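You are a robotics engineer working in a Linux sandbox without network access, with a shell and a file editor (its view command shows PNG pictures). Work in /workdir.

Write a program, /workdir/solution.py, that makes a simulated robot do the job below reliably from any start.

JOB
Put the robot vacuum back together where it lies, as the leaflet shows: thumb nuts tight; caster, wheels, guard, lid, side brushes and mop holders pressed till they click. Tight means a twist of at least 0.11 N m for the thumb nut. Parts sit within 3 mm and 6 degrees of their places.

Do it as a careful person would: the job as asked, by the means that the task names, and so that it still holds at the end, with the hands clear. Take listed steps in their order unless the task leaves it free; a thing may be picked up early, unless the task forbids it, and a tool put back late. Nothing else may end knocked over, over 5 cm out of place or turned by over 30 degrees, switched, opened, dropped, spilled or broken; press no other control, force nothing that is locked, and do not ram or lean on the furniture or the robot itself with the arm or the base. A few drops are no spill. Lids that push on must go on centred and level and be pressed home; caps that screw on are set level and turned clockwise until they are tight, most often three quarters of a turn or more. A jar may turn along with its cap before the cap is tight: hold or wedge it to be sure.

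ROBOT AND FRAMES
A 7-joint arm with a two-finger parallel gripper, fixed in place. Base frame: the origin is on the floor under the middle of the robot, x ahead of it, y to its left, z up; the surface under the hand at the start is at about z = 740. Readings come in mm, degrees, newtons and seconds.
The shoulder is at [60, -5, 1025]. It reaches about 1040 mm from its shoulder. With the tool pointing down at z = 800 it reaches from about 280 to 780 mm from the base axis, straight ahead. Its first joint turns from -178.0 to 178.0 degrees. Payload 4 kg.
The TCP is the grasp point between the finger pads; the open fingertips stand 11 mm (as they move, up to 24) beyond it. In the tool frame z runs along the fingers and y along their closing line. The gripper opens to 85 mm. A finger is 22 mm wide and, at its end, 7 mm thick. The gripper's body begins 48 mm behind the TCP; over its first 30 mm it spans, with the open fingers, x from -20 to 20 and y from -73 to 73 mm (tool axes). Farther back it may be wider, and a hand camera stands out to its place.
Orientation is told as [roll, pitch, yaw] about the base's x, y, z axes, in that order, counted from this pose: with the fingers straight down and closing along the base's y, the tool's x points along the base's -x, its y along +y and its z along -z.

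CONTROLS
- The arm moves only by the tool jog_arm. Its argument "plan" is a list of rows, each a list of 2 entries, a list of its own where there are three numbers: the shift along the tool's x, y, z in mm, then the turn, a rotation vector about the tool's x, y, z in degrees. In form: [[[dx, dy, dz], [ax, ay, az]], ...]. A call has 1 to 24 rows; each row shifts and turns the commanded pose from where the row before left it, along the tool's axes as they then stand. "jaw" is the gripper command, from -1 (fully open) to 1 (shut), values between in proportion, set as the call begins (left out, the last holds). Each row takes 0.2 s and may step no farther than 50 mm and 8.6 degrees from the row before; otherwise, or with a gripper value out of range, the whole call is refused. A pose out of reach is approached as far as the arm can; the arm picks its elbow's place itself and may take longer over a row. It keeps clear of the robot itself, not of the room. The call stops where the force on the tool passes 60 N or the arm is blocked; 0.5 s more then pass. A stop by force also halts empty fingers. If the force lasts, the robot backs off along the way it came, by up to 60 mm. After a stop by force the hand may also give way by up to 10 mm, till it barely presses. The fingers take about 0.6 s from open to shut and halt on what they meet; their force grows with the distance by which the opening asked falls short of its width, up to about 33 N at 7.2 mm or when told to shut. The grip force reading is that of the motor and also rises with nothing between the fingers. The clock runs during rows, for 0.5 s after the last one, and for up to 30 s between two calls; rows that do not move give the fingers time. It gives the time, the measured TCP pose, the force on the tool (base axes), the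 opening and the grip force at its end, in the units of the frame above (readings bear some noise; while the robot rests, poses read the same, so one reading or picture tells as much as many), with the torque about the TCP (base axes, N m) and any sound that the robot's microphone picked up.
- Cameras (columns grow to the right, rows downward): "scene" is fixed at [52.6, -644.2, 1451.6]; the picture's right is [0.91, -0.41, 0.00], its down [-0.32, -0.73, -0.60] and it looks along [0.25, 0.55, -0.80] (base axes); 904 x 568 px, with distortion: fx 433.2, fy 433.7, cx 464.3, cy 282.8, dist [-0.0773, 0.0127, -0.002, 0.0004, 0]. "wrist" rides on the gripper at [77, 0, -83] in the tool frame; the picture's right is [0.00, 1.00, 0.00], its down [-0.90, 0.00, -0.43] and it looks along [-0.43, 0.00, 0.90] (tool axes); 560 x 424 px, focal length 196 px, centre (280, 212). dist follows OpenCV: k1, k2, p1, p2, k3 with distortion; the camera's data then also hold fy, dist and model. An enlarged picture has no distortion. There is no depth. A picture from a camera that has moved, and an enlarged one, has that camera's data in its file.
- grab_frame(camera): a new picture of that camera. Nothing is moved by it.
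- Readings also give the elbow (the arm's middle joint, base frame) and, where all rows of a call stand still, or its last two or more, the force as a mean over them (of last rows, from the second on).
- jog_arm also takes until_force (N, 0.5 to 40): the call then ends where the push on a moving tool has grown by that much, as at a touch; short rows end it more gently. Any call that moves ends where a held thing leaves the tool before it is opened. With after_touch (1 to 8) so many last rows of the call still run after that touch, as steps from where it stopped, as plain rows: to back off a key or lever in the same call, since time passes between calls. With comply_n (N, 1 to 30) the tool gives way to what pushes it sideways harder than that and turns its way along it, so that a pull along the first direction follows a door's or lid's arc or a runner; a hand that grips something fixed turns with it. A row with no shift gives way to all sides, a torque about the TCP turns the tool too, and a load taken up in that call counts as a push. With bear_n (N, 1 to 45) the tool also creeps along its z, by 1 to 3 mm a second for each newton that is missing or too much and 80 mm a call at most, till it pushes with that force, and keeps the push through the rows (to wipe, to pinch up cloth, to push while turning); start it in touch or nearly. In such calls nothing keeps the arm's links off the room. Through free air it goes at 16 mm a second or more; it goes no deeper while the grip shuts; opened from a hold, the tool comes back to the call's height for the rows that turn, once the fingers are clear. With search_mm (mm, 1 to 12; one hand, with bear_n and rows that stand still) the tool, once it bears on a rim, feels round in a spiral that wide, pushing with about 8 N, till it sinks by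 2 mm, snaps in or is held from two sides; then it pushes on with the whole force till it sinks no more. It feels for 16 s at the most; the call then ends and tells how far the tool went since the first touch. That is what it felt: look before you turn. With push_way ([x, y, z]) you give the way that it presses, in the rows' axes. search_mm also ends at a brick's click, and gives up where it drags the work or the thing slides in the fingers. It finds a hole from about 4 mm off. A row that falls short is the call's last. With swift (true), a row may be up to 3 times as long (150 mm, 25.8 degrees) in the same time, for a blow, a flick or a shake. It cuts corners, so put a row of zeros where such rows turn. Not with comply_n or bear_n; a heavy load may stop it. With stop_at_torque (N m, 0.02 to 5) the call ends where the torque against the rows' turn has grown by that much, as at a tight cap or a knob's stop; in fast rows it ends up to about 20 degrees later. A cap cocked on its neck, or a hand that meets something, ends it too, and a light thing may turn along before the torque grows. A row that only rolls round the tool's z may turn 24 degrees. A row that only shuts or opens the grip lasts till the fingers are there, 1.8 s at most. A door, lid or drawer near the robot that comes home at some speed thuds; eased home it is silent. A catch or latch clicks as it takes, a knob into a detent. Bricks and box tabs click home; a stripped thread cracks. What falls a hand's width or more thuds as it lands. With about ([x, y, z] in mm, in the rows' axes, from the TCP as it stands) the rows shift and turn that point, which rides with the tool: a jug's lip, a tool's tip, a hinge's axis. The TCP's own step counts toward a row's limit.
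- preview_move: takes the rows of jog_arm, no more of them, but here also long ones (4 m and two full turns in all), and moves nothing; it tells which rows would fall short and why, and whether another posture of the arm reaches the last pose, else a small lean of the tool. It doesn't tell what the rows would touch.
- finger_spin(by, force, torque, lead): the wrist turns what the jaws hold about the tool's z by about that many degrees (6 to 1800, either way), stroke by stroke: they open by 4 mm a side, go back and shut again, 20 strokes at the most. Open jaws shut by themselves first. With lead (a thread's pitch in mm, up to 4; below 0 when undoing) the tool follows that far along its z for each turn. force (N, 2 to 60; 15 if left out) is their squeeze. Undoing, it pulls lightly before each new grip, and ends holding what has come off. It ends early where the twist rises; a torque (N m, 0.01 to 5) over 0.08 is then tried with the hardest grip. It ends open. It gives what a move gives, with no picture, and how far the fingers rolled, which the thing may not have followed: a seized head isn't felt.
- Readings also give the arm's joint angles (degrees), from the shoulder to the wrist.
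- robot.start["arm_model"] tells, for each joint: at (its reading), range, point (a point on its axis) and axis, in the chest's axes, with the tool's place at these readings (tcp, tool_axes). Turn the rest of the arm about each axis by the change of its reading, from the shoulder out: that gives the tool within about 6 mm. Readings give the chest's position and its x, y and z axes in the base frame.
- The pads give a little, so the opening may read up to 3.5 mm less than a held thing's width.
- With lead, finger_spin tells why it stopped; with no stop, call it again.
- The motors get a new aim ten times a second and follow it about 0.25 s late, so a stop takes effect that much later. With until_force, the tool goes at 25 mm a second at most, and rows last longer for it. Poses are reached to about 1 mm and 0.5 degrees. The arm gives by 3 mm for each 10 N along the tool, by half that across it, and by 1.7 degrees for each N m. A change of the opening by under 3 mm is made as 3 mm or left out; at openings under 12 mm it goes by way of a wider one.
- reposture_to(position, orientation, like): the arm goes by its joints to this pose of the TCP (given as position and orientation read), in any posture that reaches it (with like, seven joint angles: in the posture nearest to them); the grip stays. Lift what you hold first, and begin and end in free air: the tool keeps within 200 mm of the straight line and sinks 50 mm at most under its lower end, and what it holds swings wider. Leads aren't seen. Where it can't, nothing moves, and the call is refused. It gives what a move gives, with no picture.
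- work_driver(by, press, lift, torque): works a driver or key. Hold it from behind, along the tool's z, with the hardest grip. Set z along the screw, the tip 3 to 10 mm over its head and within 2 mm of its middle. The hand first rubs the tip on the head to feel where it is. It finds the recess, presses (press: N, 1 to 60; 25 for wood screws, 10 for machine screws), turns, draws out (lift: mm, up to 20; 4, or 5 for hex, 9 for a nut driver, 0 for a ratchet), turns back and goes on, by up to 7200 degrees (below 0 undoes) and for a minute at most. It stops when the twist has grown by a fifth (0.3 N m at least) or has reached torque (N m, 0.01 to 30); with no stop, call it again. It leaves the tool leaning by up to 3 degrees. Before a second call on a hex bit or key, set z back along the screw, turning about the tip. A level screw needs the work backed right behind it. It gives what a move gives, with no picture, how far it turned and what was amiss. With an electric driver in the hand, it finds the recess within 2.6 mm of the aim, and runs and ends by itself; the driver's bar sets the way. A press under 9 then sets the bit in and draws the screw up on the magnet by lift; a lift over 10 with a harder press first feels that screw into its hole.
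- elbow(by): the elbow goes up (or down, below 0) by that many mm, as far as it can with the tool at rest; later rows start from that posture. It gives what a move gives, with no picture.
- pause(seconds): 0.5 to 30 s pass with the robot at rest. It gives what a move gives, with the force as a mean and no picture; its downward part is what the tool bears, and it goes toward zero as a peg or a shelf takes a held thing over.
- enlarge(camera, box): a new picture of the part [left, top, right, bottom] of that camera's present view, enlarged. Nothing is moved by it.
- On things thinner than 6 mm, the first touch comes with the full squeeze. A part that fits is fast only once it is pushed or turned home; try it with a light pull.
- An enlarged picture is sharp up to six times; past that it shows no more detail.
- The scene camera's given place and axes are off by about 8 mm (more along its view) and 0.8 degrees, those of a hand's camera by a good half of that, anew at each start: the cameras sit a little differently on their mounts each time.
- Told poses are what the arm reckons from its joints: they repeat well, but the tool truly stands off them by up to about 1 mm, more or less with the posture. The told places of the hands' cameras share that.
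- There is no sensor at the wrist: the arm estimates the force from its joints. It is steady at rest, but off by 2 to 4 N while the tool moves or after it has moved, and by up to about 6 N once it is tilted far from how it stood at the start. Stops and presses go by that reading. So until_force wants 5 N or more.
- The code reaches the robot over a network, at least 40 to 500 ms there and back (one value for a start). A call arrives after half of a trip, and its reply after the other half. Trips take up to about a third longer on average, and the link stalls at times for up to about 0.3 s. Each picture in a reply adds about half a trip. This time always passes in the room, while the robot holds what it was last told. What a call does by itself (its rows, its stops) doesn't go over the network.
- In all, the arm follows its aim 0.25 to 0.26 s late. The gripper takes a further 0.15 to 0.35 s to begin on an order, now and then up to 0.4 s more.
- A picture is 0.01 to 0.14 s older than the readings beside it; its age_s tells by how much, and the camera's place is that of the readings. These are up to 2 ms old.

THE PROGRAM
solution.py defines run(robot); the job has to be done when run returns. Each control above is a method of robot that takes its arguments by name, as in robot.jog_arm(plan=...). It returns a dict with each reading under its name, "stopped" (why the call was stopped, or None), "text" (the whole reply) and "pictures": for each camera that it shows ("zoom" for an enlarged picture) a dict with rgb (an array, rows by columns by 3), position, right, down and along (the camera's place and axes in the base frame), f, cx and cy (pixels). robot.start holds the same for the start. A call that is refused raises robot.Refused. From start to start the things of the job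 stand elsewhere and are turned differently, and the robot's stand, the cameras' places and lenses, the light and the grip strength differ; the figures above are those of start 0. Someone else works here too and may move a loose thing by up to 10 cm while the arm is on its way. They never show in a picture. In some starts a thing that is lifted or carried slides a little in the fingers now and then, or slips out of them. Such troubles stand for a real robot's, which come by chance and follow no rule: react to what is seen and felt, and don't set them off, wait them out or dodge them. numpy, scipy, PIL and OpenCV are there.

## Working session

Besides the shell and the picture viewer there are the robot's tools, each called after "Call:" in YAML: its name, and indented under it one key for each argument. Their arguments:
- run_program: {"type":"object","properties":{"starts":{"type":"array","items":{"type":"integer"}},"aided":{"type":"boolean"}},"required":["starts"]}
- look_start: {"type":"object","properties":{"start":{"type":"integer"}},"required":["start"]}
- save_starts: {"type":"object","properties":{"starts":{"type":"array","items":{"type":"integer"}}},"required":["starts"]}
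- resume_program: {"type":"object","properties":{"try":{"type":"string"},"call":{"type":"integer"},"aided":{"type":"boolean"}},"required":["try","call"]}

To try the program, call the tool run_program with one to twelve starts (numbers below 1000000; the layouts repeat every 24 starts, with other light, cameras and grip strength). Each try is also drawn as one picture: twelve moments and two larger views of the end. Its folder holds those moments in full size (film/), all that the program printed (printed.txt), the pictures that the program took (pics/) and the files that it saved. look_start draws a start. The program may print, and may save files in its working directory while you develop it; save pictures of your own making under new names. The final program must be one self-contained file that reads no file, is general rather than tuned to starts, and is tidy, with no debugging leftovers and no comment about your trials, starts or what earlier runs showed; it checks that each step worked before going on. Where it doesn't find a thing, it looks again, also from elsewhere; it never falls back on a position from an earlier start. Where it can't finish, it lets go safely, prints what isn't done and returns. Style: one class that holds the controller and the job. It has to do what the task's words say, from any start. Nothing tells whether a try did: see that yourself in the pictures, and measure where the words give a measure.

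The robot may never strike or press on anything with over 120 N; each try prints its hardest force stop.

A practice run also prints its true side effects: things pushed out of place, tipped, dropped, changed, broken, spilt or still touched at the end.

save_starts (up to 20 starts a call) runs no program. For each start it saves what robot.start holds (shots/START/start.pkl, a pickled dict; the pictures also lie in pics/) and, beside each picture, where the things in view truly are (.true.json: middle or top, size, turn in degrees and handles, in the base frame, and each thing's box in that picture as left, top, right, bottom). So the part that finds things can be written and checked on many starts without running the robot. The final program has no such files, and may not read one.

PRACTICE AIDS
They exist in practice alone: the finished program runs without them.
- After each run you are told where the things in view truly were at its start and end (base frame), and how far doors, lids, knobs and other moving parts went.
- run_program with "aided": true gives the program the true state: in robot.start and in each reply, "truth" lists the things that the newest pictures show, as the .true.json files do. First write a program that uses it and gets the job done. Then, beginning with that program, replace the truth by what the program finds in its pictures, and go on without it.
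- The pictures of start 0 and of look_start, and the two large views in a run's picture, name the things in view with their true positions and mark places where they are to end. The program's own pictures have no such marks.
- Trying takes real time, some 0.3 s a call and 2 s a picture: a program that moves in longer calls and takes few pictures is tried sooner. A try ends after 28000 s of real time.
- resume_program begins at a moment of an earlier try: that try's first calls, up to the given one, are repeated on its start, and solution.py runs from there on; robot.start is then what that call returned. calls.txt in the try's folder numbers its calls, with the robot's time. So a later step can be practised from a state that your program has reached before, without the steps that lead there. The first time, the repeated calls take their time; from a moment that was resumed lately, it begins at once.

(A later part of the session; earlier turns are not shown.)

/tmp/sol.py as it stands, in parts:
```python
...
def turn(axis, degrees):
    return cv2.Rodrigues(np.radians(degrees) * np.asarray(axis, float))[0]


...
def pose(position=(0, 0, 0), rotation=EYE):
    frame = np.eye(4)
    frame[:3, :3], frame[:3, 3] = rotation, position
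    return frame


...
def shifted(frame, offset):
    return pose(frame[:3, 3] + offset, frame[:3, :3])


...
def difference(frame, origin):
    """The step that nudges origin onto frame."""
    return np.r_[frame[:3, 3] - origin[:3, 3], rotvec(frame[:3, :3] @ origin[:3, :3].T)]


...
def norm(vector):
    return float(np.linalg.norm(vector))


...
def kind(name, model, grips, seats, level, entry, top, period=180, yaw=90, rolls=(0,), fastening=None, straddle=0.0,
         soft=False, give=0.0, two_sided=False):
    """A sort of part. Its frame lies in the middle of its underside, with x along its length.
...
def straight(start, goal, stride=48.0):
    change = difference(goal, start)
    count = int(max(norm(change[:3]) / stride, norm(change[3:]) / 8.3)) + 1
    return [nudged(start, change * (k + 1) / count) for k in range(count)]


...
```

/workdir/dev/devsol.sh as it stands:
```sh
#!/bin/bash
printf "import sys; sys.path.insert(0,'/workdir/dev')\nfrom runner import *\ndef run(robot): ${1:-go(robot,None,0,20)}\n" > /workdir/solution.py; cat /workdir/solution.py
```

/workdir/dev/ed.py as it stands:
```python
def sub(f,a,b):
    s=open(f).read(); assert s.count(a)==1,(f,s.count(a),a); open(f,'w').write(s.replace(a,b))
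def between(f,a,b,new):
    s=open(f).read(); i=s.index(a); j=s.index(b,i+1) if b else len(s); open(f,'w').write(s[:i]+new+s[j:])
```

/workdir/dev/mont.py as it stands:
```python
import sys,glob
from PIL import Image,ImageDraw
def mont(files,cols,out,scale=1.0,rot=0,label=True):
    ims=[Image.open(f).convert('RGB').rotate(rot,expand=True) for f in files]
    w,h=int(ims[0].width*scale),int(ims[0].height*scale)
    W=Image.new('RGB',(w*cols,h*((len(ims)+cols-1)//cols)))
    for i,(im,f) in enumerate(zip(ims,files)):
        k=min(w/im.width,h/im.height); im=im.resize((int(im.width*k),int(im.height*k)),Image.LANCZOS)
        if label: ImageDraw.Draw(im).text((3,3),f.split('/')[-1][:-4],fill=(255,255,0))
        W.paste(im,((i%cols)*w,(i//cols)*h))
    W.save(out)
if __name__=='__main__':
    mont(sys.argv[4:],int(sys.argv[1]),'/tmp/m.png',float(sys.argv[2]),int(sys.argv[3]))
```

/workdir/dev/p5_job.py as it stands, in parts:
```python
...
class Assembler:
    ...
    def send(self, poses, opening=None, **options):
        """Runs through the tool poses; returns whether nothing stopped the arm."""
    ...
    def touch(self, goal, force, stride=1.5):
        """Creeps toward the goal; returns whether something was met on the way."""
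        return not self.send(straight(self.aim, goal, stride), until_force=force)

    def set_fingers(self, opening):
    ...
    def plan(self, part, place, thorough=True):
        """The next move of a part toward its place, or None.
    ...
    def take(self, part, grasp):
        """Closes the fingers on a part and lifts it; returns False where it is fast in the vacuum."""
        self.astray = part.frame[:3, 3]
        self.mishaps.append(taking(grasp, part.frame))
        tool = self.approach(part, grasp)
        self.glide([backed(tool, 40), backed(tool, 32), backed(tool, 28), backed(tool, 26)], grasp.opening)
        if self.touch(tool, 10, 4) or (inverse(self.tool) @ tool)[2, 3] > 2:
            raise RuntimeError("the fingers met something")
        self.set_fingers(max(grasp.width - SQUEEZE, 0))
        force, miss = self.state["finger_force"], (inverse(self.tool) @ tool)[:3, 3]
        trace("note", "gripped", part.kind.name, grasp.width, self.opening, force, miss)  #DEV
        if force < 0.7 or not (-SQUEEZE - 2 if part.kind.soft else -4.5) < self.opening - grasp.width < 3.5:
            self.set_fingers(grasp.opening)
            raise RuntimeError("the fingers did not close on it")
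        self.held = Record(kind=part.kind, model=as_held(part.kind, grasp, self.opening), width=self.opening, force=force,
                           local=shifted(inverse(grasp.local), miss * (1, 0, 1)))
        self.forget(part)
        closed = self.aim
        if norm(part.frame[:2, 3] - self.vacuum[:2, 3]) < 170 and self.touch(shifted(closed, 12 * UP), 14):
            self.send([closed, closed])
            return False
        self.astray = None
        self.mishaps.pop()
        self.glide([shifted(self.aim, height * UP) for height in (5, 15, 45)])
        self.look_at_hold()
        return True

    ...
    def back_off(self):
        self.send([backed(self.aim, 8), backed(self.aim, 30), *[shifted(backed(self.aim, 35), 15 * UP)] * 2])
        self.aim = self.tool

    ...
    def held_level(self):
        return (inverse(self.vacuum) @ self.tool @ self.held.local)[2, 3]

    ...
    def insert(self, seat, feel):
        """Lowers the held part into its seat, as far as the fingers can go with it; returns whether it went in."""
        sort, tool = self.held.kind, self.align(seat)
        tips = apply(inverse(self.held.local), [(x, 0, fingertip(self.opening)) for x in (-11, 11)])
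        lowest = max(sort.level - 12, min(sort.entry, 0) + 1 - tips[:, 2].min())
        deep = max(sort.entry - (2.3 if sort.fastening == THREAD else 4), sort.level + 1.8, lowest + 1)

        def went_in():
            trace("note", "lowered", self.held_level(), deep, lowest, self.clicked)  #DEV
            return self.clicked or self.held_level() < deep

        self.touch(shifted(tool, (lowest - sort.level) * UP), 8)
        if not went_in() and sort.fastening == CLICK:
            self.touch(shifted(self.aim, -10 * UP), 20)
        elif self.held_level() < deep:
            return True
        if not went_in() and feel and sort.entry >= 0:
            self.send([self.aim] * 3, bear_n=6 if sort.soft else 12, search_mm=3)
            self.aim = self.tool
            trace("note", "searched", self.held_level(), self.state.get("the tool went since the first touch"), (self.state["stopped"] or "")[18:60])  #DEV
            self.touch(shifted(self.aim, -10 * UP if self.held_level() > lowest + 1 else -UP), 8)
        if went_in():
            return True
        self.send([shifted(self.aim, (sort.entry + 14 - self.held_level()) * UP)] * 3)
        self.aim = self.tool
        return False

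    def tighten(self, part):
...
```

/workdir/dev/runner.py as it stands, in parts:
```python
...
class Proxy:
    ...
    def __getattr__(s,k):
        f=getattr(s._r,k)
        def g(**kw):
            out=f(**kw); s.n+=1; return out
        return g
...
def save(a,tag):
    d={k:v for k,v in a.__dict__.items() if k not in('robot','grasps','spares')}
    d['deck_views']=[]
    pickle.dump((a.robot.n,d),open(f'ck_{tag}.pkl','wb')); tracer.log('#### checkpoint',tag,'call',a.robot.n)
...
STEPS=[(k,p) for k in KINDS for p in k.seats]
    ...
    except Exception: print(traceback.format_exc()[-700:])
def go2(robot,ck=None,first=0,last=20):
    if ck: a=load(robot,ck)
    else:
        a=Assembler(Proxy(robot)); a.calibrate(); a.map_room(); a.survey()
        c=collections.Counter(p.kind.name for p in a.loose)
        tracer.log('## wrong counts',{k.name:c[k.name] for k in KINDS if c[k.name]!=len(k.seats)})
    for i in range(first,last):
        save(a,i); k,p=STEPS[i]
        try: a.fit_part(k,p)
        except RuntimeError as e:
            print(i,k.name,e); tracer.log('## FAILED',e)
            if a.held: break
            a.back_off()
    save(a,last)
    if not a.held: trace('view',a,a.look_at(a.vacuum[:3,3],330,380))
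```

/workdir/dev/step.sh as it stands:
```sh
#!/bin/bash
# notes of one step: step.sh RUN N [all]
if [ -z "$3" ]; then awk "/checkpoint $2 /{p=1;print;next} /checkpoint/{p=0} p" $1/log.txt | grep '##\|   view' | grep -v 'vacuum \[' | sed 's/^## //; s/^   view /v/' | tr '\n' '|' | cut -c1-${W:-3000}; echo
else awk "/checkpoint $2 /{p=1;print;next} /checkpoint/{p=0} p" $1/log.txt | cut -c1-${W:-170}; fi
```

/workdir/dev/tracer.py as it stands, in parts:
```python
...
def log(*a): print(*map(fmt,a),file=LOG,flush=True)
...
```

```bash
cd /workdir; W=200 dev/step.sh runs/018_start29 13 all | sed -n 20,75p; echo; W=200 dev/step.sh runs/018_start38 13 all | sed -n 28,52p
```

```text
   t1586 [639.60 -436.30 771.50] lean 15 F [0.40 -2.30 0.50] w 25.50 28.40 j3 17 j7 -51 err 0.8  
## gripped side brush 26 25.50 28.40 [-0.42 0.32 0.59]
   t1587 [638.50 -435.20 814.60] lean 15 F [-0.50 -2.90 -1.70] w 25.50 28.60 j3 17 j7 -50 err 1.7  
## hold [0.42 -0.56 0.05 -0.03 -0.02 0.03] 0.92
   view 138
   t1592 [558.50 -182.30 877.70] lean 15 F [-0.20 -2.30 -1.20] w 25.50 28.60 j3 -7 j7 2 err 1.1  
   t1593 [559.70 -181.80 877.10] lean 15 F [-0.50 -2.30 -1.20] w 25.50 28.40 j3 -7 j7 2 err 1.0  
## hold [0.04 -0.13 0.02 -0.00 -0.03 -0.06] 0.88
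   view 139
## vacuum [2.00 -0.12 -0.07 0.00 0.00 0.00] 0.87
   view 140
   t1596 [560.30 -182.40 856.80] lean 15 F [-0.70 -0.60 0.00] w 25.50 28.00 j3 -6 j7 2 err 0.5  
## hold [-0.06 -0.02 0.02 0.01 -0.02 -0.06] 0.97
   view 141
## vacuum [0.36 0.15 -0.02 0.00 0.00 -0.01] 0.87
   view 142
   t1599 [561.30 -182.00 849.20] lean 15 F [-0.60 -1.10 0.00] w 25.50 28.60 j3 -7 j7 2 err 0.7  
   t1601 [561.30 -182.10 843.80] lean 15 F [-0.40 -2.20 0.20] w 25.50 28.50 j3 -7 j7 2 err 10.8 stopped in row 9: TOUCH 
## lowered 6.13 5 -4.63 False
   t1604 [561.80 -182.20 843.50] lean 16 F [-5.40 -0.30 16.00] w 25.50 29.00 j3 -6 j7 2 err 9.7  
## lowered 5.84 5 -4.63 False
## lowered 5.84 5 -4.63 False
   t1605 [558.80 -183.20 840.80] lean 15 F [2.50 -4.90 -17.30] w 25.50 28.90 j3 -6 j7 2 err 10.5  {'heard': 'snap'}
## hold [-0.19 0.03 -0.03 -0.01 0.04 0.08] 0.95
   view 143
## vacuum [-0.31 0.46 -0.00 -0.00 0.00 -0.12] 0.35
## TROUBLE side brush the vacuum is not where it was
   t1608 [553.20 -179.60 900.50] lean 15 F [-2.30 -1.00 0.10] w 25.50 28.40 j3 -7 j7 2 err 11.3  {'heard': 'pop'}
   t1612 [496.50 252.00 879.00] lean 15 F [-0.60 -0.60 0.20] w 25.50 28.70 j3 -14 j7 -12 err 2.0  
   t1614 [328.00 415.10 869.40] lean 15 F [-0.90 -1.80 -1.10] w 25.50 28.80 j3 -19 j7 -21 err 0.8  
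   t1616 [327.80 414.70 816.30] lean 15 F [-1.40 -1.20 -1.30] w 25.50 28.40 j3 -14 j7 -25 err 0.5  
## hold [0.49 0.03 0.05 -0.00 -0.02 0.04] 0.71
   view 144
   t1618 [327.80 415.30 786.30] lean 15 F [0.50 -2.10 -0.10] w 25.50 28.90 j3 -10 j7 -27 err 1.0  
   t1622 [327.50 414.90 772.10] lean 15 F [0.60 0.20 -0.20] w 25.50 28.90 j3 -9 j7 -27 err 5.7 stopped in row 14: TOUCH 
## set down 0.69
   t1624 [327.80 415.00 772.10] lean 15 F [0.70 0.20 -0.50] w 35.60 0.10 j3 -9 j7 -27 err 0.3  
   t1626 [322.10 406.40 821.30] lean 15 F [-0.70 -0.90 -1.00] w 35.60 0.10 j3 -14 j7 -24 err 1.1  
   t1628 [288.00 369.80 931.50] lean 11 F [-2.00 -1.40 -1.20] w 85.10 0.10 j3 -26 j7 -13 err 1.2  
   t1630 [287.50 369.50 931.40] lean 11 F [-1.70 -2.50 -1.70] w 85.10 0.10 j3 -1 j7 -1 err 0.6  
   t1631 [288.10 368.50 931.50] lean 11 F [-1.70 -1.50 -1.50] w 85.10 0.00 j3 -1 j7 -0 err 0.5  
   view 145
## located side brush [328.75 417.52 740.02] 1.00 1.83
   view 146
## move side brush final True tilt 0 skew 0
   t1635 [329.10 418.20 869.40] lean 0 F [-1.60 -2.20 -0.90] w 85.10 0.00 j3 0 j7 -4 err 1.0  
   t1636 [328.10 417.00 844.30] lean 0 F [-0.80 -2.70 -1.20] w 85.10 0.00 j3 0 j7 -4 err 1.0  
   view 147
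## approach [-0.13 -0.04 0.01 0.00 0.00 0.21] 0.86
   t1639 [328.60 417.40 794.80] lean 0 F [0.00 -2.50 0.00] w 38.00 0.00 j3 0 j7 -4 err 0.2  
   t1642 [328.20 417.70 769.00] lean 0 F [1.30 -1.50 -0.50] w 38.00 0.00 j3 0 j7 -4 err 0.5  
   t1644 [328.20 417.60 769.20] lean 0 F [1.20 -1.60 -0.50] w 17.20 0.00 j3 0 j7 -4 err 0.6  
## gripped side brush 26 17.20 0.00 [0.16 0.40 0.42]
   t1646 [328.20 417.60 769.20] lean 0 F [1.30 -1.60 -0.60] w 38.00 0.20 j3 0 j7 -4 err 0.6  
## TROUBLE side brush the fingers did not close on it
   t1648 [328.70 417.20 819.30] lean 0 F [0.30 -1.50 -0.70] w 38.00 0.10 j3 -0 j7 -4 err 0.6  

## vacuum [-1.47 0.14 0.02 0.00 -0.00 -0.11] 0.96
   view 148
   t1571 [489.50 -167.30 855.50] lean 15 F [-1.30 -0.60 0.60] w 25.70 35.40 j3 10 j7 -6 err 0.7  
## hold [-0.01 0.06 0.02 -0.01 0.00 -0.01] 0.99
   view 149
## vacuum [-0.06 -0.13 -0.06 0.00 0.00 -0.03] 0.95
   view 150
   t1573 [488.90 -166.90 848.50] lean 15 F [-1.30 0.90 1.20] w 25.70 35.30 j3 9 j7 -6 err 0.5  
   t1575 [489.60 -167.10 842.90] lean 15 F [0.00 -1.10 -0.70] w 25.70 35.00 j3 9 j7 -6 err 10.3 stopped in row 8: TOUCH 
## lowered 6.37 5 -3.93 False
   t1578 [490.00 -167.20 841.70] lean 15 F [1.10 0.50 -1.20] w 25.70 35.40 j3 9 j7 -6 err 8.8 stopped in row 7: TOUCH 
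## lowered 5.17 5 -3.93 False
## lowered 5.17 5 -3.93 False
   t1579 [489.90 -167.00 859.90] lean 15 F [0.10 0.60 0.40] w 25.70 35.90 j3 10 j7 -6 err 0.4  
## hold [-1.30 -0.03 -0.13 -0.02 -6.33 -0.01] 0.99
   view 151
## vacuum [0.00 0.01 -0.07 0.00 0.00 -0.01] 0.94
   view 152
## TROUBLE side brush it has turned too far in the fingers
   t1582 [481.50 -162.00 908.70] lean 15 F [-0.70 0.50 0.40] w 25.70 35.80 j3 11 j7 -8 err 0.7  
   t1585 [520.20 91.70 891.90] lean 10 F [2.40 -1.50 -0.60] w 25.70 35.20 j3 -18 j7 40 err 1.0  
   t1589 [341.30 406.60 869.10] lean 22 F [0.80 1.10 0.40] w 25.70 35.20 j3 -49 j7 96 err 1.6  
   t1592 [341.80 407.10 869.20] lean 22 F [-0.10 0.50 -1.30] w 25.70 35.40 j3 -1 j7 127 err 0.5  
   t1593 [342.90 406.80 815.70] lean 21 F [-0.10 -0.50 1.00] w 25.70 35.50 j3 -2 j7 129 err 0.4  
## hold [-0.08 0.04 0.01 -0.00 0.06 0.00] 0.94
```

```bash
cd /workdir/runs/018_start29; python ../../dev/mont.py 3 1 0 v140.jpg v142.jpg v143.jpg v144.jpg v155.jpg v156.jpg
```

```text
(no output)
```

View /tmp/m.png

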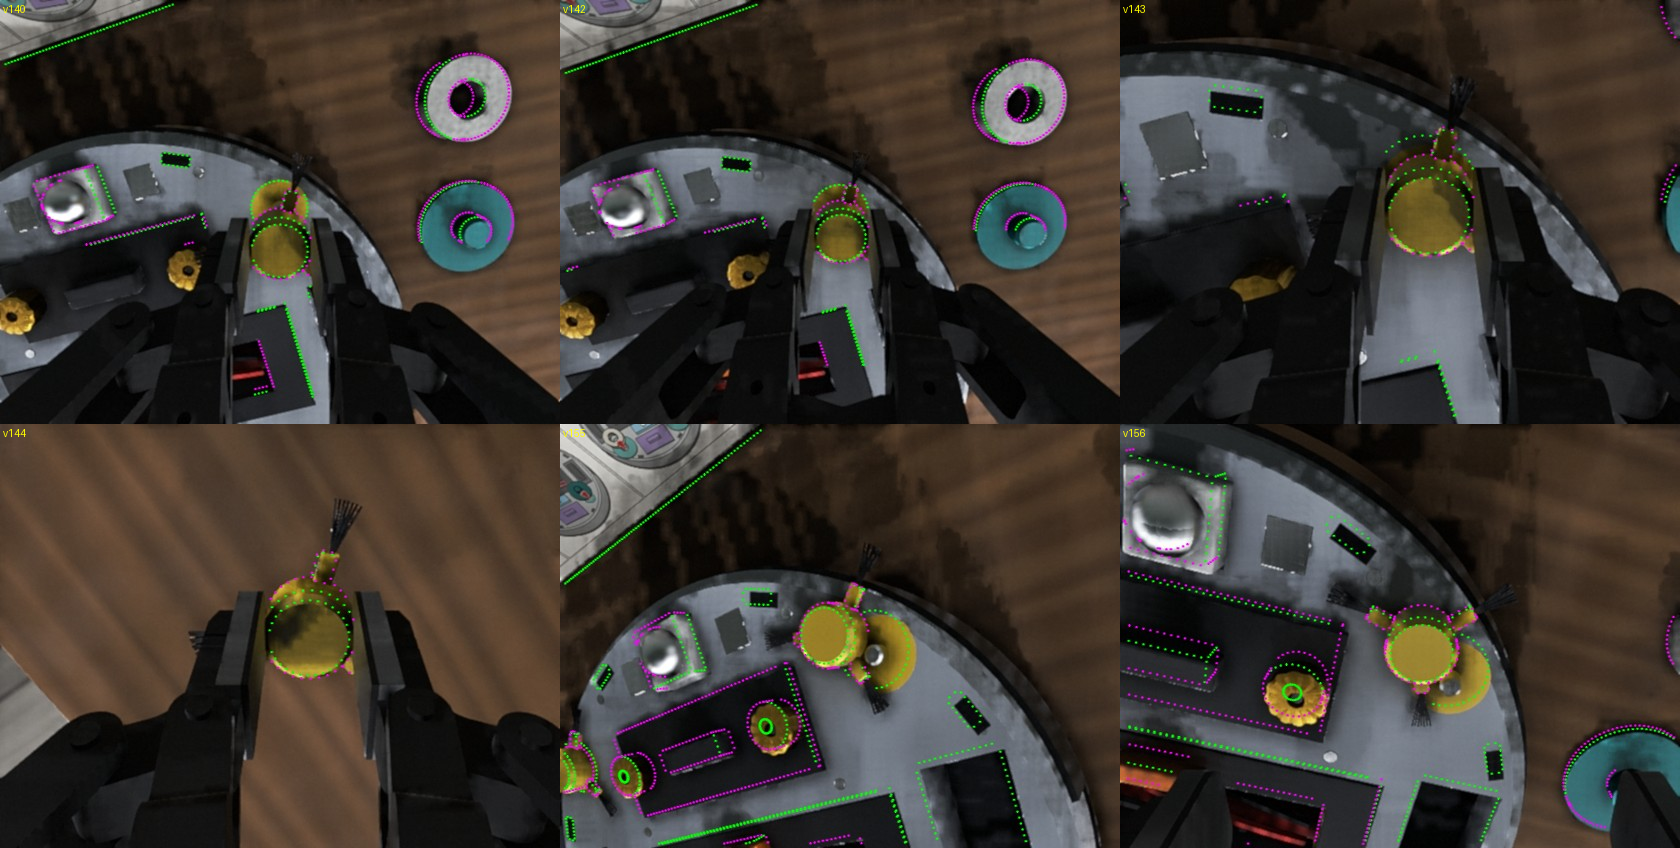

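```bash
cd /workdir; cat > dev/lowered.py <<'EOF'
import sys,re,collections
D=collections.defaultdict(list)
for r in sys.argv[1:]:
    try: L=open(r+'/log.txt').read().split('\n')
    except: continue
    name=None; seq=[]
    for l in L:
        m=re.match(r'## move (.*) final (\w+) tilt (\S+)',l)
        if m: name=m.group(1); tilt=m.group(3); seq=[]
        m=re.match(r'## (lowered|searched) (\S+)',l)
        if m:
            v='%.1f'%float(m.group(2))+('s' if m.group(1)=='searched' else '')
            if not seq or seq[-1]!=v: seq.append(v)
        if (l.startswith('## pushed') or 'TROUBLE' in l or l.startswith('## spun')) and seq:
            D[name].append(('t' if tilt!='0' else '')+'>'.join(seq)+('!' if 'TROUBLE' in l else '')); seq=[]
for k,v in D.items(): print(k,len(v),':',' '.join(sorted(v,key=lambda s:-float(s.lstrip('t').split('>')[0].rstrip('!s')))[:14]))
EOF
python dev/lowered.py runs/01[3-8]_*
```

```text
water cartridge 25 : t-14.2 t-14.5 t-14.5 -14.8 t-15.1 -16.1 -16.2 t-16.4 -16.5 t-16.5 -16.6 -16.6 -16.6 -16.6
ball caster 23 : -1.4>-15.6s>-15.6 -1.4>-16.6s>-16.7 -2.2>-10.8 -3.3>-3.5>-3.6>-2.3s>-2.3>-3.7>-3.8>-2.6s>-2.6! -3.7>-3.3>-17.0 -13.3 -13.6 -13.7 -13.8 -13.8 -13.8 -13.9 -14.0 -14.4
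battery pack 23 : t-2.4>-13.1s>-13.2 t-12.1 -13.0 -13.7 -13.7 -13.8 -13.8 -13.9 -13.9 -13.9 -14.3 -14.4 -14.9 -14.9
battery cover 25 : 14.8>1.3s>1.3 14.3>0.4s>0.4 14.2>0.6s>0.6 t0.8 0.8 0.7 0.6 0.6 0.6 0.6 0.6 0.5 0.4 0.4
thumb nut 51 : 16.0! 15.4>15.6>11.3 15.3>10.9 15.2>13.2>8.3 13.6>10.0 13.2>13.8>12.5! 12.1>12.4>12.2! 11.4 11.2 11.2 10.8 10.8 10.8 10.7
brush roller 24 : -7.2>-30.3s>-30.3! -7.8>-8.5 -9.0 -9.6 -9.7 -9.8 -9.8 -9.9 -9.9 -10.0 -10.0 -10.1 -10.1 -10.1
roller guard 26 : 5.1>2.5s>2.6>5.3>2.6s>2.7>5.0>3.8s>3.6! 4.9>2.9s>2.5>4.8>3.8s>3.5>5.3>3.0s>2.8! 4.8>1.8s>1.9>4.9>3.7s>3.3>5.1>3.3s>3.5! 4.7>1.9s>2.0>4.8>3.7s>3.4>5.0>2.0s>1.8! 1.2>-0.5s>-0.9 1.2>-2.3 -2.0>-3.3 -2.0>-3.4 -2.0>-2.1>-3.1 -2.1>-2.3 -2.2>-2.9s>-3.0! -2.2 -2.2 -2.2
dust cassette 20 : -19.2 -19.3 -19.6 -19.7 -19.9 -20.0 -20.1 -20.1 -20.1 -20.1 -20.2 -20.2 -20.3 -20.3
pleated filter 20 : 0.5>-5.8s>-5.8 -1.1>-6.1s t-3.4 -4.3 -4.7 -4.7 -4.9 -4.9 -4.9 -5.0 -5.1 -5.1 -5.1 -5.2
cassette lid 20 : t-0.2>-2.7 -0.5>-1.9 -0.6>-1.9 -0.8>-2.2 -0.8>-2.4 -0.8>-2.2 -1.0>-2.8s>-3.3 -1.0>-2.2s>-2.2 -1.0>-2.6 -1.1>-1.4s>-2.7! t-1.3 -1.4 -1.5 -1.5
side brush 44 : 16.6>16.3s>15.6>14.8>14.4s>14.4>14.3s>14.2! 15.7>15.3s>15.0>14.9>14.9s>14.9>15.1>14.9s>15.0! 15.3>15.3s>15.2>15.0s>14.9>15.2>15.0s>14.9! 14.9>14.9s>14.9>15.0>14.9s>14.8>15.0>15.0s>15.0! t7.2>6.3s>4.7! t6.4>5.2! 6.3>5.9>1.5 6.3>1.4 6.1>5.9>0.8 6.1>5.7>5.1>1.0 t6.1>5.8! 6.1>4.8 t5.9>1.3 5.8>1.7s>1.6
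drive wheel 36 : -2.0>-29.4s>-29.5 -2.9>-12.8 -5.0 -5.2 -21.5 -26.6 -28.5 -28.7 -28.7 -28.7 -28.7 -28.7 -28.8 -28.9
mop holder 40 : 16.8>16.5s>16.4>17.0>17.1s>17.1>17.2>17.5s>17.5! 16.5>16.3s>16.4>17.4>17.3s>17.4>17.4s>17.5! 16.1>16.1s>16.1>17.4>17.1s>17.1>17.4>17.3s>17.3! 15.9>15.9s>16.1>17.1>17.4s>17.4>17.1>17.0s>17.2! 8.3>3.5 7.8>4.0s>1.4 7.7>3.5 7.3>0.4 6.8>3.8s>-0.0! 6.7>3.9s>4.0 6.7>-0.3 6.6>0.4 6.6>-0.3 6.6>3.7
mop pad 35 : 13.2>4.2 4.8 t4.7 4.5 4.5 t4.4 4.3 4.3 4.2 4.1 4.0 4.0 3.9 3.9
foam filter 19 : -3.0 -3.1 -4.0 -4.1 -4.2 -4.2 -4.8 -10.2 -11.3 -11.6 -12.9 -13.0 -13.4 -13.6
```

```bash
cd /workdir/dev; cat > /tmp/e2.py <<'EOF'
import sys; sys.path.insert(0,'/workdir/dev')
from ed import *
f='/workdir/dev/p5_job.py'
sub(f,'''        """Creeps toward the goal; returns whether something was met on the way."""
        return not self.send(straight(self.aim, goal, stride), until_force=force)
''','''        """Creeps toward the goal; returns whether something was met on the way, and then leaves off pressing."""
        if self.send(straight(self.aim, goal, stride), until_force=force):
            if norm(difference(self.tool, self.aim)[:3]) < 3:
                return False
            self.send([self.tool] * 2)
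        return True
''')
sub(f,'''            self.touch(shifted(self.aim, -10 * UP), 20)
''','''            self.touch(shifted(self.aim, -16 * UP), 20)
''')
sub(f,'''        if went_in():
            return True
        self.send([shifted(self.aim, (sort.entry + 14 - self.held_level()) * UP)] * 3)
        self.aim = self.tool
        return False
''','''        if went_in() or self.touch(shifted(self.aim, (sort.entry + 14 - self.held_level()) * UP), 12, 3):
            return True
        self.aim = self.tool
        return False
''')
sub(f,'''        closed = self.aim
        if norm(part.frame[:2, 3] - self.vacuum[:2, 3]) < 170 and self.touch(shifted(closed, 12 * UP), 14):
            self.send([closed, closed])
            return False
''','''        if norm(part.frame[:2, 3] - self.vacuum[:2, 3]) < 170 and self.touch(shifted(self.aim, 12 * UP), 12):
            return False
''')
f='/workdir/dev/runner.py'
sub(f,'''GR={}''','''class Dropper(Proxy):
    """opens the jaws once, somewhere in a carry"""
    owner=None; armed=None
    def jog_arm(s,plan,**kw):
        a=s.owner; call=lambda p,**k: Proxy.__getattr__(s,'jog_arm')(plan=p,**k)
        if 'jaw' in kw: s.jaw=kw['jaw']
        if a.held and s.armed is not None and not kw and len(plan)>=3:
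            T=a.tool; near=[]
            for r in plan:
                T=T@pose(r[0],turn(r[1],1.0)); near.append(norm(T[:2,3]-a.vacuum[:2,3]))
            ok=[i for i in range(1,len(plan)) if near[i]<s.armed]
            if ok:
                k=max(1,ok[s.rng.integers(len(ok))]-2); s.armed=None; tracer.log('## PROVOKED',a.held.kind.name)
                call(plan[:k]); z=[[[0,0,0],[0,0,0]]]
                call(plan[k:]+z*2,jaw=float(np.clip(1-2*(a.held.width+14)/85,-1,1))); return call(z*4,jaw=s.jaw)
        return call(plan,**kw)
GR={}''')
sub(f,'def go2(robot,ck=None,first=0,last=20):','def go2(robot,ck=None,first=0,last=20,drops=0,radius=(170,170,260,600)):')
sub(f,'''    for i in range(first,last):
        save(a,i); k,p=STEPS[i]
''','''    if drops:
        a.robot=Dropper(robot,a.robot.n); a.robot.owner=a; a.robot.rng=rng=np.random.default_rng(int(abs(a.vacuum[0,3])*1000)+first)
    for i in range(first,last):
        save(a,i); k,p=STEPS[i]
        if drops: a.robot.armed=rng.choice(radius) if rng.random()<drops else None
''')
sub(f,'''            if a.held: break
            a.back_off()''','''            break''')
EOF
python /tmp/e2.py; ./devsol.sh "go(robot,None,0,20,0.4)"
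```

```text
import sys; sys.path.insert(0,'/workdir/dev')
from runner import *
def run(robot): go(robot,None,0,20,0.4)
```

Call:
run_program:
  starts: [0,1,4,6,7,8]
  aided: true

```text
start 0: the program ran to its end; ended at 1204 s after 809 calls; force stops 0; side effects: none; picture: runs/019_start0/film.png
truly, at the start (base frame, mm): robot vacuum middle [430.0, -80.0, 780.0], turned -90.0 degrees; battery pack middle [507.0, 142.0, 755.0], turned -31.0 degrees; battery cover middle [446.0, 338.0, 747.0], turned -84.0 degrees; brush roller middle [266.0, 226.0, 754.0], turned -103.0 degrees; water cartridge middle [392.0, -608.0, 756.0], turned -56.0 degrees; dust cassette middle [296.0, -310.0, 760.0], turned -91.0 degrees; foam filter middle [389.0, -320.0, 746.0], turned 67.0 degrees; pleated filter middle [333.0, -450.0, 747.0], turned -5.0 degrees; mop pad middle [626.0, -300.0, 747.0], turned -157.0 degrees; mop pad middle [585.0, -442.0, 747.0], turned 56.0 degrees; thumb nut middle [229.0, 49.0, 746.0], turned -86.0 degrees; thumb nut middle [524.0, 286.0, 746.0], turned 52.0 degrees; ball caster middle [355.0, 393.0, 755.0], turned -130.0 degrees; drive wheel middle [697.0, 163.0, 758.0], turned 22.0 degrees; drive wheel middle [584.0, 274.0, 758.0], turned 0.0 degrees; roller guard middle [353.0, 226.0, 748.0], turned -89.0 degrees
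truly, at the end (base frame, mm): robot vacuum middle [430.0, -80.0, 780.0], turned -90.0 degrees; battery pack middle [510.0, -80.0, 790.0], turned -90.0 degrees; battery cover middle [532.0, -6.0, 823.0], turned -88.0 degrees; brush roller middle [266.0, 226.0, 754.0], turned -103.0 degrees; water cartridge middle [372.0, -80.0, 800.0], turned -90.0 degrees; dust cassette middle [296.0, -310.0, 760.0], turned -91.0 degrees; foam filter middle [389.0, -320.0, 746.0], turned 67.0 degrees; pleated filter middle [333.0, -450.0, 747.0], turned -5.0 degrees; mop pad middle [626.0, -300.0, 747.0], turned -157.0 degrees; mop pad middle [585.0, -442.0, 747.0], turned 56.0 degrees; thumb nut middle [229.0, 49.0, 746.0], turned -86.0 degrees; thumb nut middle [524.0, 286.0, 746.0], turned 52.0 degrees; ball caster middle [562.0, -80.0, 807.0], turned 90.0 degrees; drive wheel middle [697.0, 163.0, 758.0], turned 22.0 degrees; drive wheel middle [584.0, 274.0, 758.0], turned 0.0 degrees; roller guard middle [353.0, 226.0, 748.0], turned -89.0 degrees
3 battery cover it is not to be seen

start 1: the program ran to its end; ended at 3469 s after 1761 calls; force stops 0; side effects: none; picture: runs/019_start1/film.png
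truly, at the start (base frame, mm): robot vacuum middle [580.0, 20.0, 780.0], turned -90.0 degrees; battery pack middle [559.0, 572.0, 755.0], turned -107.0 degrees; battery cover middle [622.0, 421.0, 747.0], turned -87.0 degrees; brush roller middle [405.0, 401.0, 754.0], turned 82.0 degrees; water cartridge middle [424.0, -466.0, 756.0], turned 0.0 degrees; dust cassette middle [435.0, -214.0, 760.0], turned -95.0 degrees; foam filter middle [525.0, -240.0, 746.0], turned -1.0 degrees; pleated filter middle [424.0, -351.0, 747.0], turned 105.0 degrees; mop pad middle [725.0, -217.0, 747.0], turned -62.0 degrees; mop pad middle [816.0, -305.0, 747.0], turned -77.0 degrees; thumb nut middle [866.0, 364.0, 746.0], turned -133.0 degrees; thumb nut middle [482.0, 464.0, 746.0], turned 66.0 degrees; ball caster middle [656.0, 282.0, 755.0], turned -3.0 degrees; drive wheel middle [742.0, 255.0, 758.0], turned -7.0 degrees; drive wheel middle [802.0, 462.0, 758.0], turned -41.0 degrees; roller guard middle [496.0, 318.0, 748.0], turned -97.0 degrees
truly, at the end (base frame, mm): robot vacuum middle [581.0, 20.0, 780.0], turned -90.0 degrees; battery cover middle [662.0, 20.0, 813.0], turned -90.0 degrees; brush roller middle [581.0, 20.0, 793.0], turned 90.0 degrees; water cartridge middle [523.0, 20.0, 800.0], turned 90.0 degrees; dust cassette middle [472.0, 20.0, 786.0], turned -90.0 degrees; mop pad middle [494.0, -73.0, 817.0], turned -61.0 degrees; mop pad middle [494.0, 113.0, 817.0], turned 83.0 degrees; thumb nut middle [661.0, 71.0, 816.0], turned 69.0 degrees; thumb nut middle [661.0, -31.0, 816.0], turned 3.0 degrees; ball caster middle [713.0, 20.0, 807.0], turned 90.0 degrees; drive wheel middle [581.0, 147.0, 807.0], turned 90.0 degrees; drive wheel middle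 [581.0, -107.0, 807.0], turned 90.0 degrees; roller guard middle [581.0, 20.0, 810.0], turned -90.0 degrees; side brush middle [677.0, 134.0, 814.0], turned 90.0 degrees; side brush middle [670.0, -90.0, 814.0], turned -150.0 degrees; cassette lid middle [472.0, 20.0, 812.0], turned 90.0 degrees

start 4: the program ran to its end; ended at 3094 s after 1523 calls; force stops 1, the hardest at 61 N; side effects: none; picture: runs/019_start4/film.png
truly, at the start (base frame, mm): robot vacuum middle [567.0, 210.0, 780.0], turned -89.0 degrees; battery pack middle [763.0, 503.0, 755.0], turned -108.0 degrees; battery cover middle [642.0, 686.0, 747.0], turned 176.0 degrees; brush roller middle [346.0, 502.0, 754.0], turned -90.0 degrees; water cartridge middle [678.0, -287.0, 756.0], turned 2.0 degrees; dust cassette middle [366.0, -50.0, 760.0], turned 48.0 degrees; foam filter middle [481.0, -45.0, 746.0], turned -103.0 degrees; pleated filter middle [461.0, -179.0, 747.0], turned -163.0 degrees; mop pad middle [717.0, -5.0, 747.0], turned -92.0 degrees; mop pad middle [696.0, -83.0, 747.0], turned -89.0 degrees; thumb nut middle [696.0, 443.0, 746.0], turned 27.0 degrees; thumb nut middle [672.0, 557.0, 746.0], turned -68.0 degrees; ball caster middle [337.0, 620.0, 755.0], turned 15.0 degrees; drive wheel middle [588.0, 460.0, 758.0], turned -105.0 degrees; drive wheel middle [383.0, 787.0, 758.0], turned 16.0 degrees; roller guard middle [461.0, 570.0, 748.0], turned -82.0 degrees
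truly, at the end (base frame, mm): robot vacuum middle [567.0, 210.0, 780.0], turned -89.0 degrees; battery cover middle [648.0, 211.0, 813.0], turned 91.0 degrees; brush roller middle [568.0, 211.0, 793.0], turned -89.0 degrees; water cartridge middle [510.0, 209.0, 800.0], turned 91.0 degrees; dust cassette middle [459.0, 209.0, 786.0], turned 91.0 degrees; mop pad middle [482.0, 117.0, 817.0], turned 174.0 degrees; mop pad middle [479.0, 302.0, 817.0], turned 18.0 degrees; thumb nut middle [648.0, 161.0, 816.0], turned -11.0 degrees; thumb nut middle [646.0, 263.0, 816.0], turned 136.0 degrees; ball caster middle [699.0, 213.0, 807.0], turned -89.0 degrees; drive wheel middle [565.0, 337.0, 807.0], turned 91.0 degrees; drive wheel middle [570.0, 84.0, 807.0], turned 91.0 degrees; roller guard middle [567.0, 210.0, 810.0], turned -89.0 degrees; side brush middle [672.0, 102.0, 814.0], turned -29.0 degrees; side brush middle [654.0, 314.0, 814.0], turned -150.0 degrees; cassette lid middle [459.0, 209.0, 812.0], turned 92.0 degrees

start 6: the program ran to its end; ended at 3429 s after 1924 calls; force stops 0; side effects: none; picture: runs/019_start6/film.png
truly, at the start (base frame, mm): robot vacuum middle [588.0, -74.0, 780.0], turned -178.0 degrees; battery pack middle [665.0, 419.0, 755.0], turned 144.0 degrees; battery cover middle [477.0, 460.0, 747.0], turned 96.0 degrees; brush roller middle [346.0, 139.0, 754.0], turned -88.0 degrees; water cartridge middle [420.0, -385.0, 756.0], turned -88.0 degrees; dust cassette middle [359.0, -273.0, 760.0], turned -85.0 degrees; foam filter middle [486.0, -333.0, 746.0], turned -68.0 degrees; pleated filter middle [435.0, -504.0, 747.0], turned -68.0 degrees; mop pad middle [710.0, -331.0, 747.0], turned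 -160.0 degrees; mop pad middle [683.0, -426.0, 747.0], turned -59.0 degrees; thumb nut middle [353.0, 398.0, 746.0], turned -179.0 degrees; thumb nut middle [575.0, 380.0, 746.0], turned 153.0 degrees; ball caster middle [526.0, 310.0, 755.0], turned 97.0 degrees; drive wheel middle [701.0, 166.0, 758.0], turned 139.0 degrees; drive wheel middle [703.0, 274.0, 758.0], turned 94.0 degrees; roller guard middle [439.0, 219.0, 748.0], turned -85.0 degrees
truly, at the end (base frame, mm): robot vacuum middle [588.0, -74.0, 780.0], turned -178.0 degrees; battery cover middle [590.0, -155.0, 813.0], turned -179.0 degrees; brush roller middle [588.0, -74.0, 793.0], turned -178.0 degrees; water cartridge middle [586.0, -16.0, 800.0], turned 1.0 degrees; dust cassette middle [470.0, 278.0, 760.0], turned 121.0 degrees; foam filter middle [486.0, -333.0, 746.0], turned -68.0 degrees; pleated filter middle [435.0, -504.0, 747.0], turned -68.0 degrees; mop pad middle [710.0, -331.0, 747.0], turned -160.0 degrees; mop pad middle [683.0, -426.0, 747.0], turned -59.0 degrees; thumb nut middle [539.0, -155.0, 816.0], turned 88.0 degrees; thumb nut middle [641.0, -153.0, 816.0], turned 93.0 degrees; ball caster middle [592.0, -206.0, 807.0], turned -89.0 degrees; drive wheel middle [702.0, 166.0, 758.0], turned 139.0 degrees; drive wheel middle [703.0, 274.0, 758.0], turned 94.0 degrees; roller guard middle [588.0, -74.0, 810.0], turned -178.0 degrees; side brush middle [601.0, -643.0, 748.0], turned -167.0 degrees
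8 dust cassette it slipped out of the fingers

start 7: the program ran to its end; ended at 2279 s after 1098 calls; force stops 4, the hardest at 68 N; side effects: rv wheel1 is still touched; picture: runs/019_start7/film.png
truly, at the start (base frame, mm): robot vacuum middle [487.0, 215.0, 780.0], turned -89.0 degrees; battery pack middle [454.0, 431.0, 755.0], turned -177.0 degrees; battery cover middle [439.0, 557.0, 747.0], turned -84.0 degrees; brush roller middle [246.0, 463.0, 754.0], turned 83.0 degrees; water cartridge middle [787.0, -45.0, 756.0], turned -176.0 degrees; dust cassette middle [256.0, 3.0, 760.0], turned -77.0 degrees; foam filter middle [356.0, -37.0, 746.0], turned -106.0 degrees; pleated filter middle [269.0, -110.0, 747.0], turned -91.0 degrees; mop pad middle [620.0, -14.0, 747.0], turned -101.0 degrees; mop pad middle [562.0, -149.0, 747.0], turned -79.0 degrees; thumb nut middle [422.0, 773.0, 746.0], turned -65.0 degrees; thumb nut middle [306.0, 752.0, 746.0], turned -125.0 degrees; ball caster middle [253.0, 692.0, 755.0], turned 95.0 degrees; drive wheel middle [583.0, 483.0, 758.0], turned -135.0 degrees; drive wheel middle [667.0, 607.0, 758.0], turned 87.0 degrees; roller guard middle [344.0, 566.0, 748.0], turned -88.0 degrees
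truly, at the end (base frame, mm): robot vacuum middle [488.0, 215.0, 780.0], turned -89.0 degrees; battery cover middle [569.0, 215.0, 813.0], turned -89.0 degrees; brush roller middle [488.0, 214.0, 793.0], turned 90.0 degrees; water cartridge middle [430.0, 214.0, 800.0], turned -89.0 degrees; dust cassette middle [379.0, 214.0, 786.0], turned 91.0 degrees; mop pad middle [620.0, -14.0, 747.0], turned -101.0 degrees; mop pad middle [562.0, -149.0, 747.0], turned -79.0 degrees; thumb nut middle [568.0, 165.0, 816.0], turned 173.0 degrees; ball caster middle [620.0, 216.0, 807.0], turned -89.0 degrees; drive wheel middle [346.0, 467.0, 894.0], turned -148.0 degrees; drive wheel middle [341.0, 461.0, 784.0], turned 20.0 degrees; roller guard middle [488.0, 215.0, 810.0], turned -90.0 degrees; side brush middle [592.0, 106.0, 814.0], turned -30.0 degrees; cassette lid middle [379.0, 214.0, 812.0], turned -89.0 degrees; mop holder middle [458.0, -160.0, 748.0], turned -98.0 degrees
14 drive wheel the arm was stopped on its way

start 8: the program ran to its end; ended at 898 s after 550 calls; force stops 0; side effects: none; picture: runs/019_start8/film.png
truly, at the start (base frame, mm): robot vacuum middle [505.0, -71.0, 780.0], turned -89.0 degrees; battery pack middle [550.0, 145.0, 755.0], turned 169.0 degrees; battery cover middle [537.0, 399.0, 747.0], turned 19.0 degrees; brush roller middle [307.0, 203.0, 754.0], turned -91.0 degrees; water cartridge middle [511.0, -597.0, 756.0], turned 163.0 degrees; dust cassette middle [325.0, -332.0, 760.0], turned -105.0 degrees; foam filter middle [432.0, -299.0, 746.0], turned -110.0 degrees; pleated filter middle [330.0, -443.0, 747.0], turned -90.0 degrees; mop pad middle [738.0, -448.0, 747.0], turned 12.0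 degrees; mop pad middle [444.0, -440.0, 747.0], turned -110.0 degrees; thumb nut middle [488.0, 227.0, 746.0], turned -170.0 degrees; thumb nut middle [673.0, 310.0, 746.0], turned -74.0 degrees; ball caster middle [500.0, 316.0, 755.0], turned -162.0 degrees; drive wheel middle [595.0, 262.0, 758.0], turned 4.0 degrees; drive wheel middle [397.0, 414.0, 758.0], turned -158.0 degrees; roller guard middle [395.0, 237.0, 748.0], turned -84.0 degrees
truly, at the end (base frame, mm): robot vacuum middle [505.0, -71.0, 780.0], turned -89.0 degrees; battery pack middle [550.0, 145.0, 755.0], turned 169.0 degrees; battery cover middle [537.0, 399.0, 747.0], turned 19.0 degrees; brush roller middle [307.0, 203.0, 754.0], turned -91.0 degrees; water cartridge middle [447.0, -72.0, 800.0], turned -88.0 degrees; dust cassette middle [325.0, -332.0, 760.0], turned -105.0 degrees; foam filter middle [432.0, -299.0, 746.0], turned -110.0 degrees; pleated filter middle [330.0, -443.0, 747.0], turned -90.0 degrees; mop pad middle [738.0, -448.0, 747.0], turned 12.0 degrees; mop pad middle [444.0, -440.0, 747.0], turned -110.0 degrees; thumb nut middle [488.0, 227.0, 746.0], turned -170.0 degrees; thumb nut middle [673.0, 310.0, 746.0], turned -74.0 degrees; ball caster middle [690.0, -30.0, 759.0], turned 66.0 degrees; drive wheel middle [595.0, 262.0, 758.0], turned 4.0 degrees; drive wheel middle [397.0, 414.0, 758.0], turned -158.0 degrees; roller guard middle [395.0, 237.0, 748.0], turned -84.0 degrees
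1 ball caster the hand cannot get at it
```

```bash
cd /workdir; cat > dev/sum.sh <<'EOF'
#!/bin/bash
# troubles of runs
for r in "$@"; do echo "=== $r $(tail -1 $r/calls.txt | cut -c1-14)"; awk '/checkpoint/{step=$3; shown=0} /TROUBLE|FAILED|BAD|wrong counts \{.[a-z]|PROVOKED|## found/{sub(/^## /,""); if(!shown){printf "\n [%s] ",step; shown=1}; if(/^found/){gsub(/\.[0-9][0-9] /," "); sub(/found [a-z]* [a-z]*/,"found")}; sub(/TROUBLE [a-z]* [a-z]* /,"!"); sub(/it slipped out of the fingers/,"slip"); printf "%s; ",$0} /heard/&&!/snap|thud/{match($0,/heard[^,}]*/); printf "%s; ",substr($0,RSTART,RLENGTH)}' $r/log.txt; echo; done
EOF
sed -i 's/if(\/^found\/){gsub(\/\\.\[0-9\]\[0-9\] \/," "); /if(\/^found\/){/' dev/sum.sh; dev/sum.sh runs/019_*
```

```text
=== runs/019_start0 809 1203.9 s e

 [] wrong counts {'foam filter': 4}; 
 [3] PROVOKED battery cover; !slip; !it no longer lies where it was seen; !it is not to be seen; FAILED it is not to be seen; 
=== runs/019_start1 1761 3468.8 s 

 [1] !the fingers did not close on it; found [663.85 291.68 739.74] [-0.01 -0.00 1.00] 1.20; 
 [6] PROVOKED brush roller; !slip; found [574.97 92.56 800.11] [0.23 0.25 0.94] 1.02; found [618.90 282.03 739.97] [0.00 0.01 1.00] 1.26; 
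 [7] PROVOKED roller guard; !slip; found [581.08 108.87 807.02] [-0.02 -0.01 1.00] 0.92; 
 [8] PROVOKED dust cassette; !slip; found [416.32 -212.20 779.81] [0.00 0.00 -1.00] 1.35; found [455.26 317.21 780.34] [0.00 0.02 -1.00] 1.42; found [509.28 290.65 779.71] [0.00 0.01 -1.00] 1.29; found [468.89 314.70 779.80] [0.01 -0.01 -1.00] 1.36; found [510.58 289.73 779.82] [-0.01 0.00 -1.00] 1.36; found [465.85 328.34 779.66] [-0.01 0.01 -1.00] 1.31; found [490.17 296.30 779.92] [0.00 -0.00 -1.00] 1.33; found [459.92 319.36 779.90] [0.00 0.00 -1.00] 1.33; found [473.89 329.94 739.55] [-0.00 0.01 1.00] 1.25; 
 [12] PROVOKED side brush; !slip; found [719.89 -134.18 740.03] [-0.00 0.01 1.00] 1.31; 
 [13] PROVOKED side brush; !slip; found [633.99 -173.24 754.84] [0.01 0.01 -1.00] 1.19; !the fingers met something; found [636.89 -169.86 754.98] [0.00 -0.01 -1.00] 1.22; found [479.43 -288.83 754.98] [0.00 -0.00 -1.00] 1.30; found [464.71 -285.29 739.86] [0.00 0.01 1.00] 1.27; 
 [14] PROVOKED drive wheel; !slip; found [522.58 257.39 758.52] [-0.01 1.00 -0.02] 1.14; 
=== runs/019_start4 1523 3093.6 s 

 [] wrong counts {'side brush': 1}; 
 [7] PROVOKED roller guard; !slip; found [509.04 445.60 775.43] [-0.37 0.01 0.93] 1.21; 
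 [11] PROVOKED cassette lid; !slip; found [425.18 -284.11 741.17] [-0.00 0.00 1.00] 1.43; 
 [12] PROVOKED side brush; !slip; found [780.06 275.80 755.64] [-0.01 -0.01 -1.00] 1.09; found [442.05 451.86 755.69] [0.02 -0.01 -1.00] 1.23; found [459.06 462.81 755.50] [-0.02 0.02 -1.00] 1.27; found [428.19 461.85 740.59] [0.00 0.01 1.00] 1.25; 
 [13] PROVOKED side brush; !slip; found [691.48 40.11 756.75] [-0.05 0.08 -1.00] 1.17; found [478.34 -268.60 755.86] [-0.01 0.04 -1.00] 1.11; found [463.56 -286.87 741.12] [-0.00 0.01 1.00] 1.27; 
 [18] PROVOKED mop pad; !slip; found [671.91 26.80 747.90] [-0.17 0.18 0.97] 1.29; 
 [19] PROVOKED mop pad; !slip; found [665.93 9.45 741.37] [-0.01 0.02 1.00] 1.23; 
=== runs/019_start6 1924 3428.7 s 

 [] wrong counts {'ball caster': 2}; 
 [0] !the fingers did not close on it; found [352.55 -424.01 740.34] [0.00 -0.01 1.00] 1.33; 
 [2] !slip; found [656.05 406.23 739.99] [0.00 0.02 1.00] 1.41; 
 [3] PROVOKED battery cover; !slip; found [578.45 191.30 754.89] [0.00 0.01 -1.00] 1.35; found [460.44 460.44 754.77] [-0.00 0.00 -1.00] 1.38; found [449.29 466.56 740.45] [0.00 0.02 1.00] 1.35; 
 [6] !slip; found [351.32 139.56 740.06] [-0.00 -0.00 1.00] 1.24; !slip; found [390.44 127.52 766.77] [-0.00 0.27 -0.96] 1.31; found [490.59 378.44 766.61] [-0.00 0.26 -0.97] 1.27; found [461.87 424.53 739.94] [-0.00 -0.02 1.00] 1.29; PROVOKED brush roller; !slip; found [603.06 19.18 810.18] [-0.05 -0.00 1.00] 1.16; 
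 [8] PROVOKED dust cassette; !slip; found [583.19 17.96 813.25] [0.46 0.89 0.00] 1.33; !slip; found [578.78 15.05 814.29] [0.48 0.88 -0.00] 1.30; found [497.47 215.06 767.91] [-0.00 1.00 -0.00] 1.45; found [515.96 211.14 780.22] [-0.00 -0.01 -1.00] 1.43; found [501.58 219.69 780.37] [-0.01 0.00 -1.00] 1.45; found [491.37 233.97 780.38] [0.00 0.02 -1.00] 1.49; !slip; found [511.35 249.78 780.14] [0.01 -0.01 -1.00] 1.43; found [492.45 234.71 780.20] [0.00 0.00 -1.00] 1.49; found [502.02 234.38 780.02] [0.00 0.00 -1.00] 1.46; found [488.73 238.72 780.23] [0.01 0.00 -1.00] 1.49; found [506.43 251.06 780.26] [-0.00 -0.00 -1.00] 1.46; found [490.93 233.63 780.14] [0.00 0.00 -1.00] 1.48; !slip; found [489.13 233.37 780.08] [-0.00 0.00 -1.00] 1.37; found [506.01 253.47 780.18] [0.00 0.01 -1.00] 1.47; found [488.43 237.84 780.25] [0.00 0.00 -1.00] 1.47; !slip; found [614.71 173.98 780.36] [0.00 -0.00 -1.00] 1.47; found [500.32 220.08 780.15] [-0.01 0.00 -1.00] 1.46; found [493.96 235.44 780.25] [0.01 -0.00 -1.00] 1.49; found [503.17 233.45 779.95] [0.00 0.01 -1.00] 1.47; found [489.39 236.33 780.34] [-0.00 -0.00 -1.00] 1.49; found [502.62 232.87 780.24] [0.00 0.00 -1.00] 1.48; found [481.58 248.99 780.16] [-0.00 0.01 -1.00] 1.49; found [490.00 255.42 780.18] [-0.01 0.00 -1.00] 1.45; found [473.65 273.40 780.01] [0.01 -0.00 -1.00] 1.48; found [490.66 268.75 780.04] [0.01 0.00 -1.00] 1.45; found [463.91 284.83 780.16] [0.00 0.00 -1.00] 1.50; found [489.97 269.95 779.96] [-0.00 0.01 -1.00] 1.47; found [472.88 276.84 779.92] [-0.00 -0.00 -1.00] 1.49; found [490.49 268.27 780.77] [-0.00 0.01 -1.00] 1.43; FAILED slip; 
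=== runs/019_start7 1098 2279.0 s 

 [0] PROVOKED water cartridge; !slip; found [493.98 206.21 798.08] [0.00 1.00 -0.07] 0.81; found [430.38 -323.47 754.00] [0.00 1.00 -0.01] 1.43; !it no longer lies where it was seen; found [495.30 -338.92 753.38] [0.01 1.00 0.00] 1.37; found [622.55 -299.29 739.87] [0.01 0.00 1.00] 1.39; 
 [5] PROVOKED thumb nut; !slip; found [307.67 750.73 740.15] [-0.01 -0.01 1.00] 1.17; 
 [10] PROVOKED pleated filter; !slip; found [354.96 -19.35 740.10] [-0.01 -0.02 1.00] 1.39; 
 [12] PROVOKED side brush; !slip; found [677.70 162.99 740.38] [0.01 0.03 1.00] 1.26; 
 [14] !the arm was stopped on its way; !the arm was stopped on its way; !the arm was stopped on its way; !the arm was stopped on its way; FAILED the arm was stopped on its way; 
=== runs/019_start8 550 897.4 s en

 [] wrong counts {'battery cover': 4, 'foam filter': 2}; 
 [1] !the fingers did not close on it; found [486.63 294.51 755.02] [-1.00 0.01 -0.02] 1.19; PROVOKED ball caster; !slip; found [700.96 -36.74 775.20] [-0.58 -0.14 -0.80] 1.31; !the hand cannot get at it; !it no longer lies where it was seen; found [701.22 -37.12 774.76] [-0.61 -0.14 -0.78] 1.30; !the hand cannot get at it; !the hand cannot get at it; found [700.87 -36.98 775.00] [-0.59 -0.15 -0.79] 1.28; !the hand cannot get at it; FAILED the hand cannot get at it; 
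```

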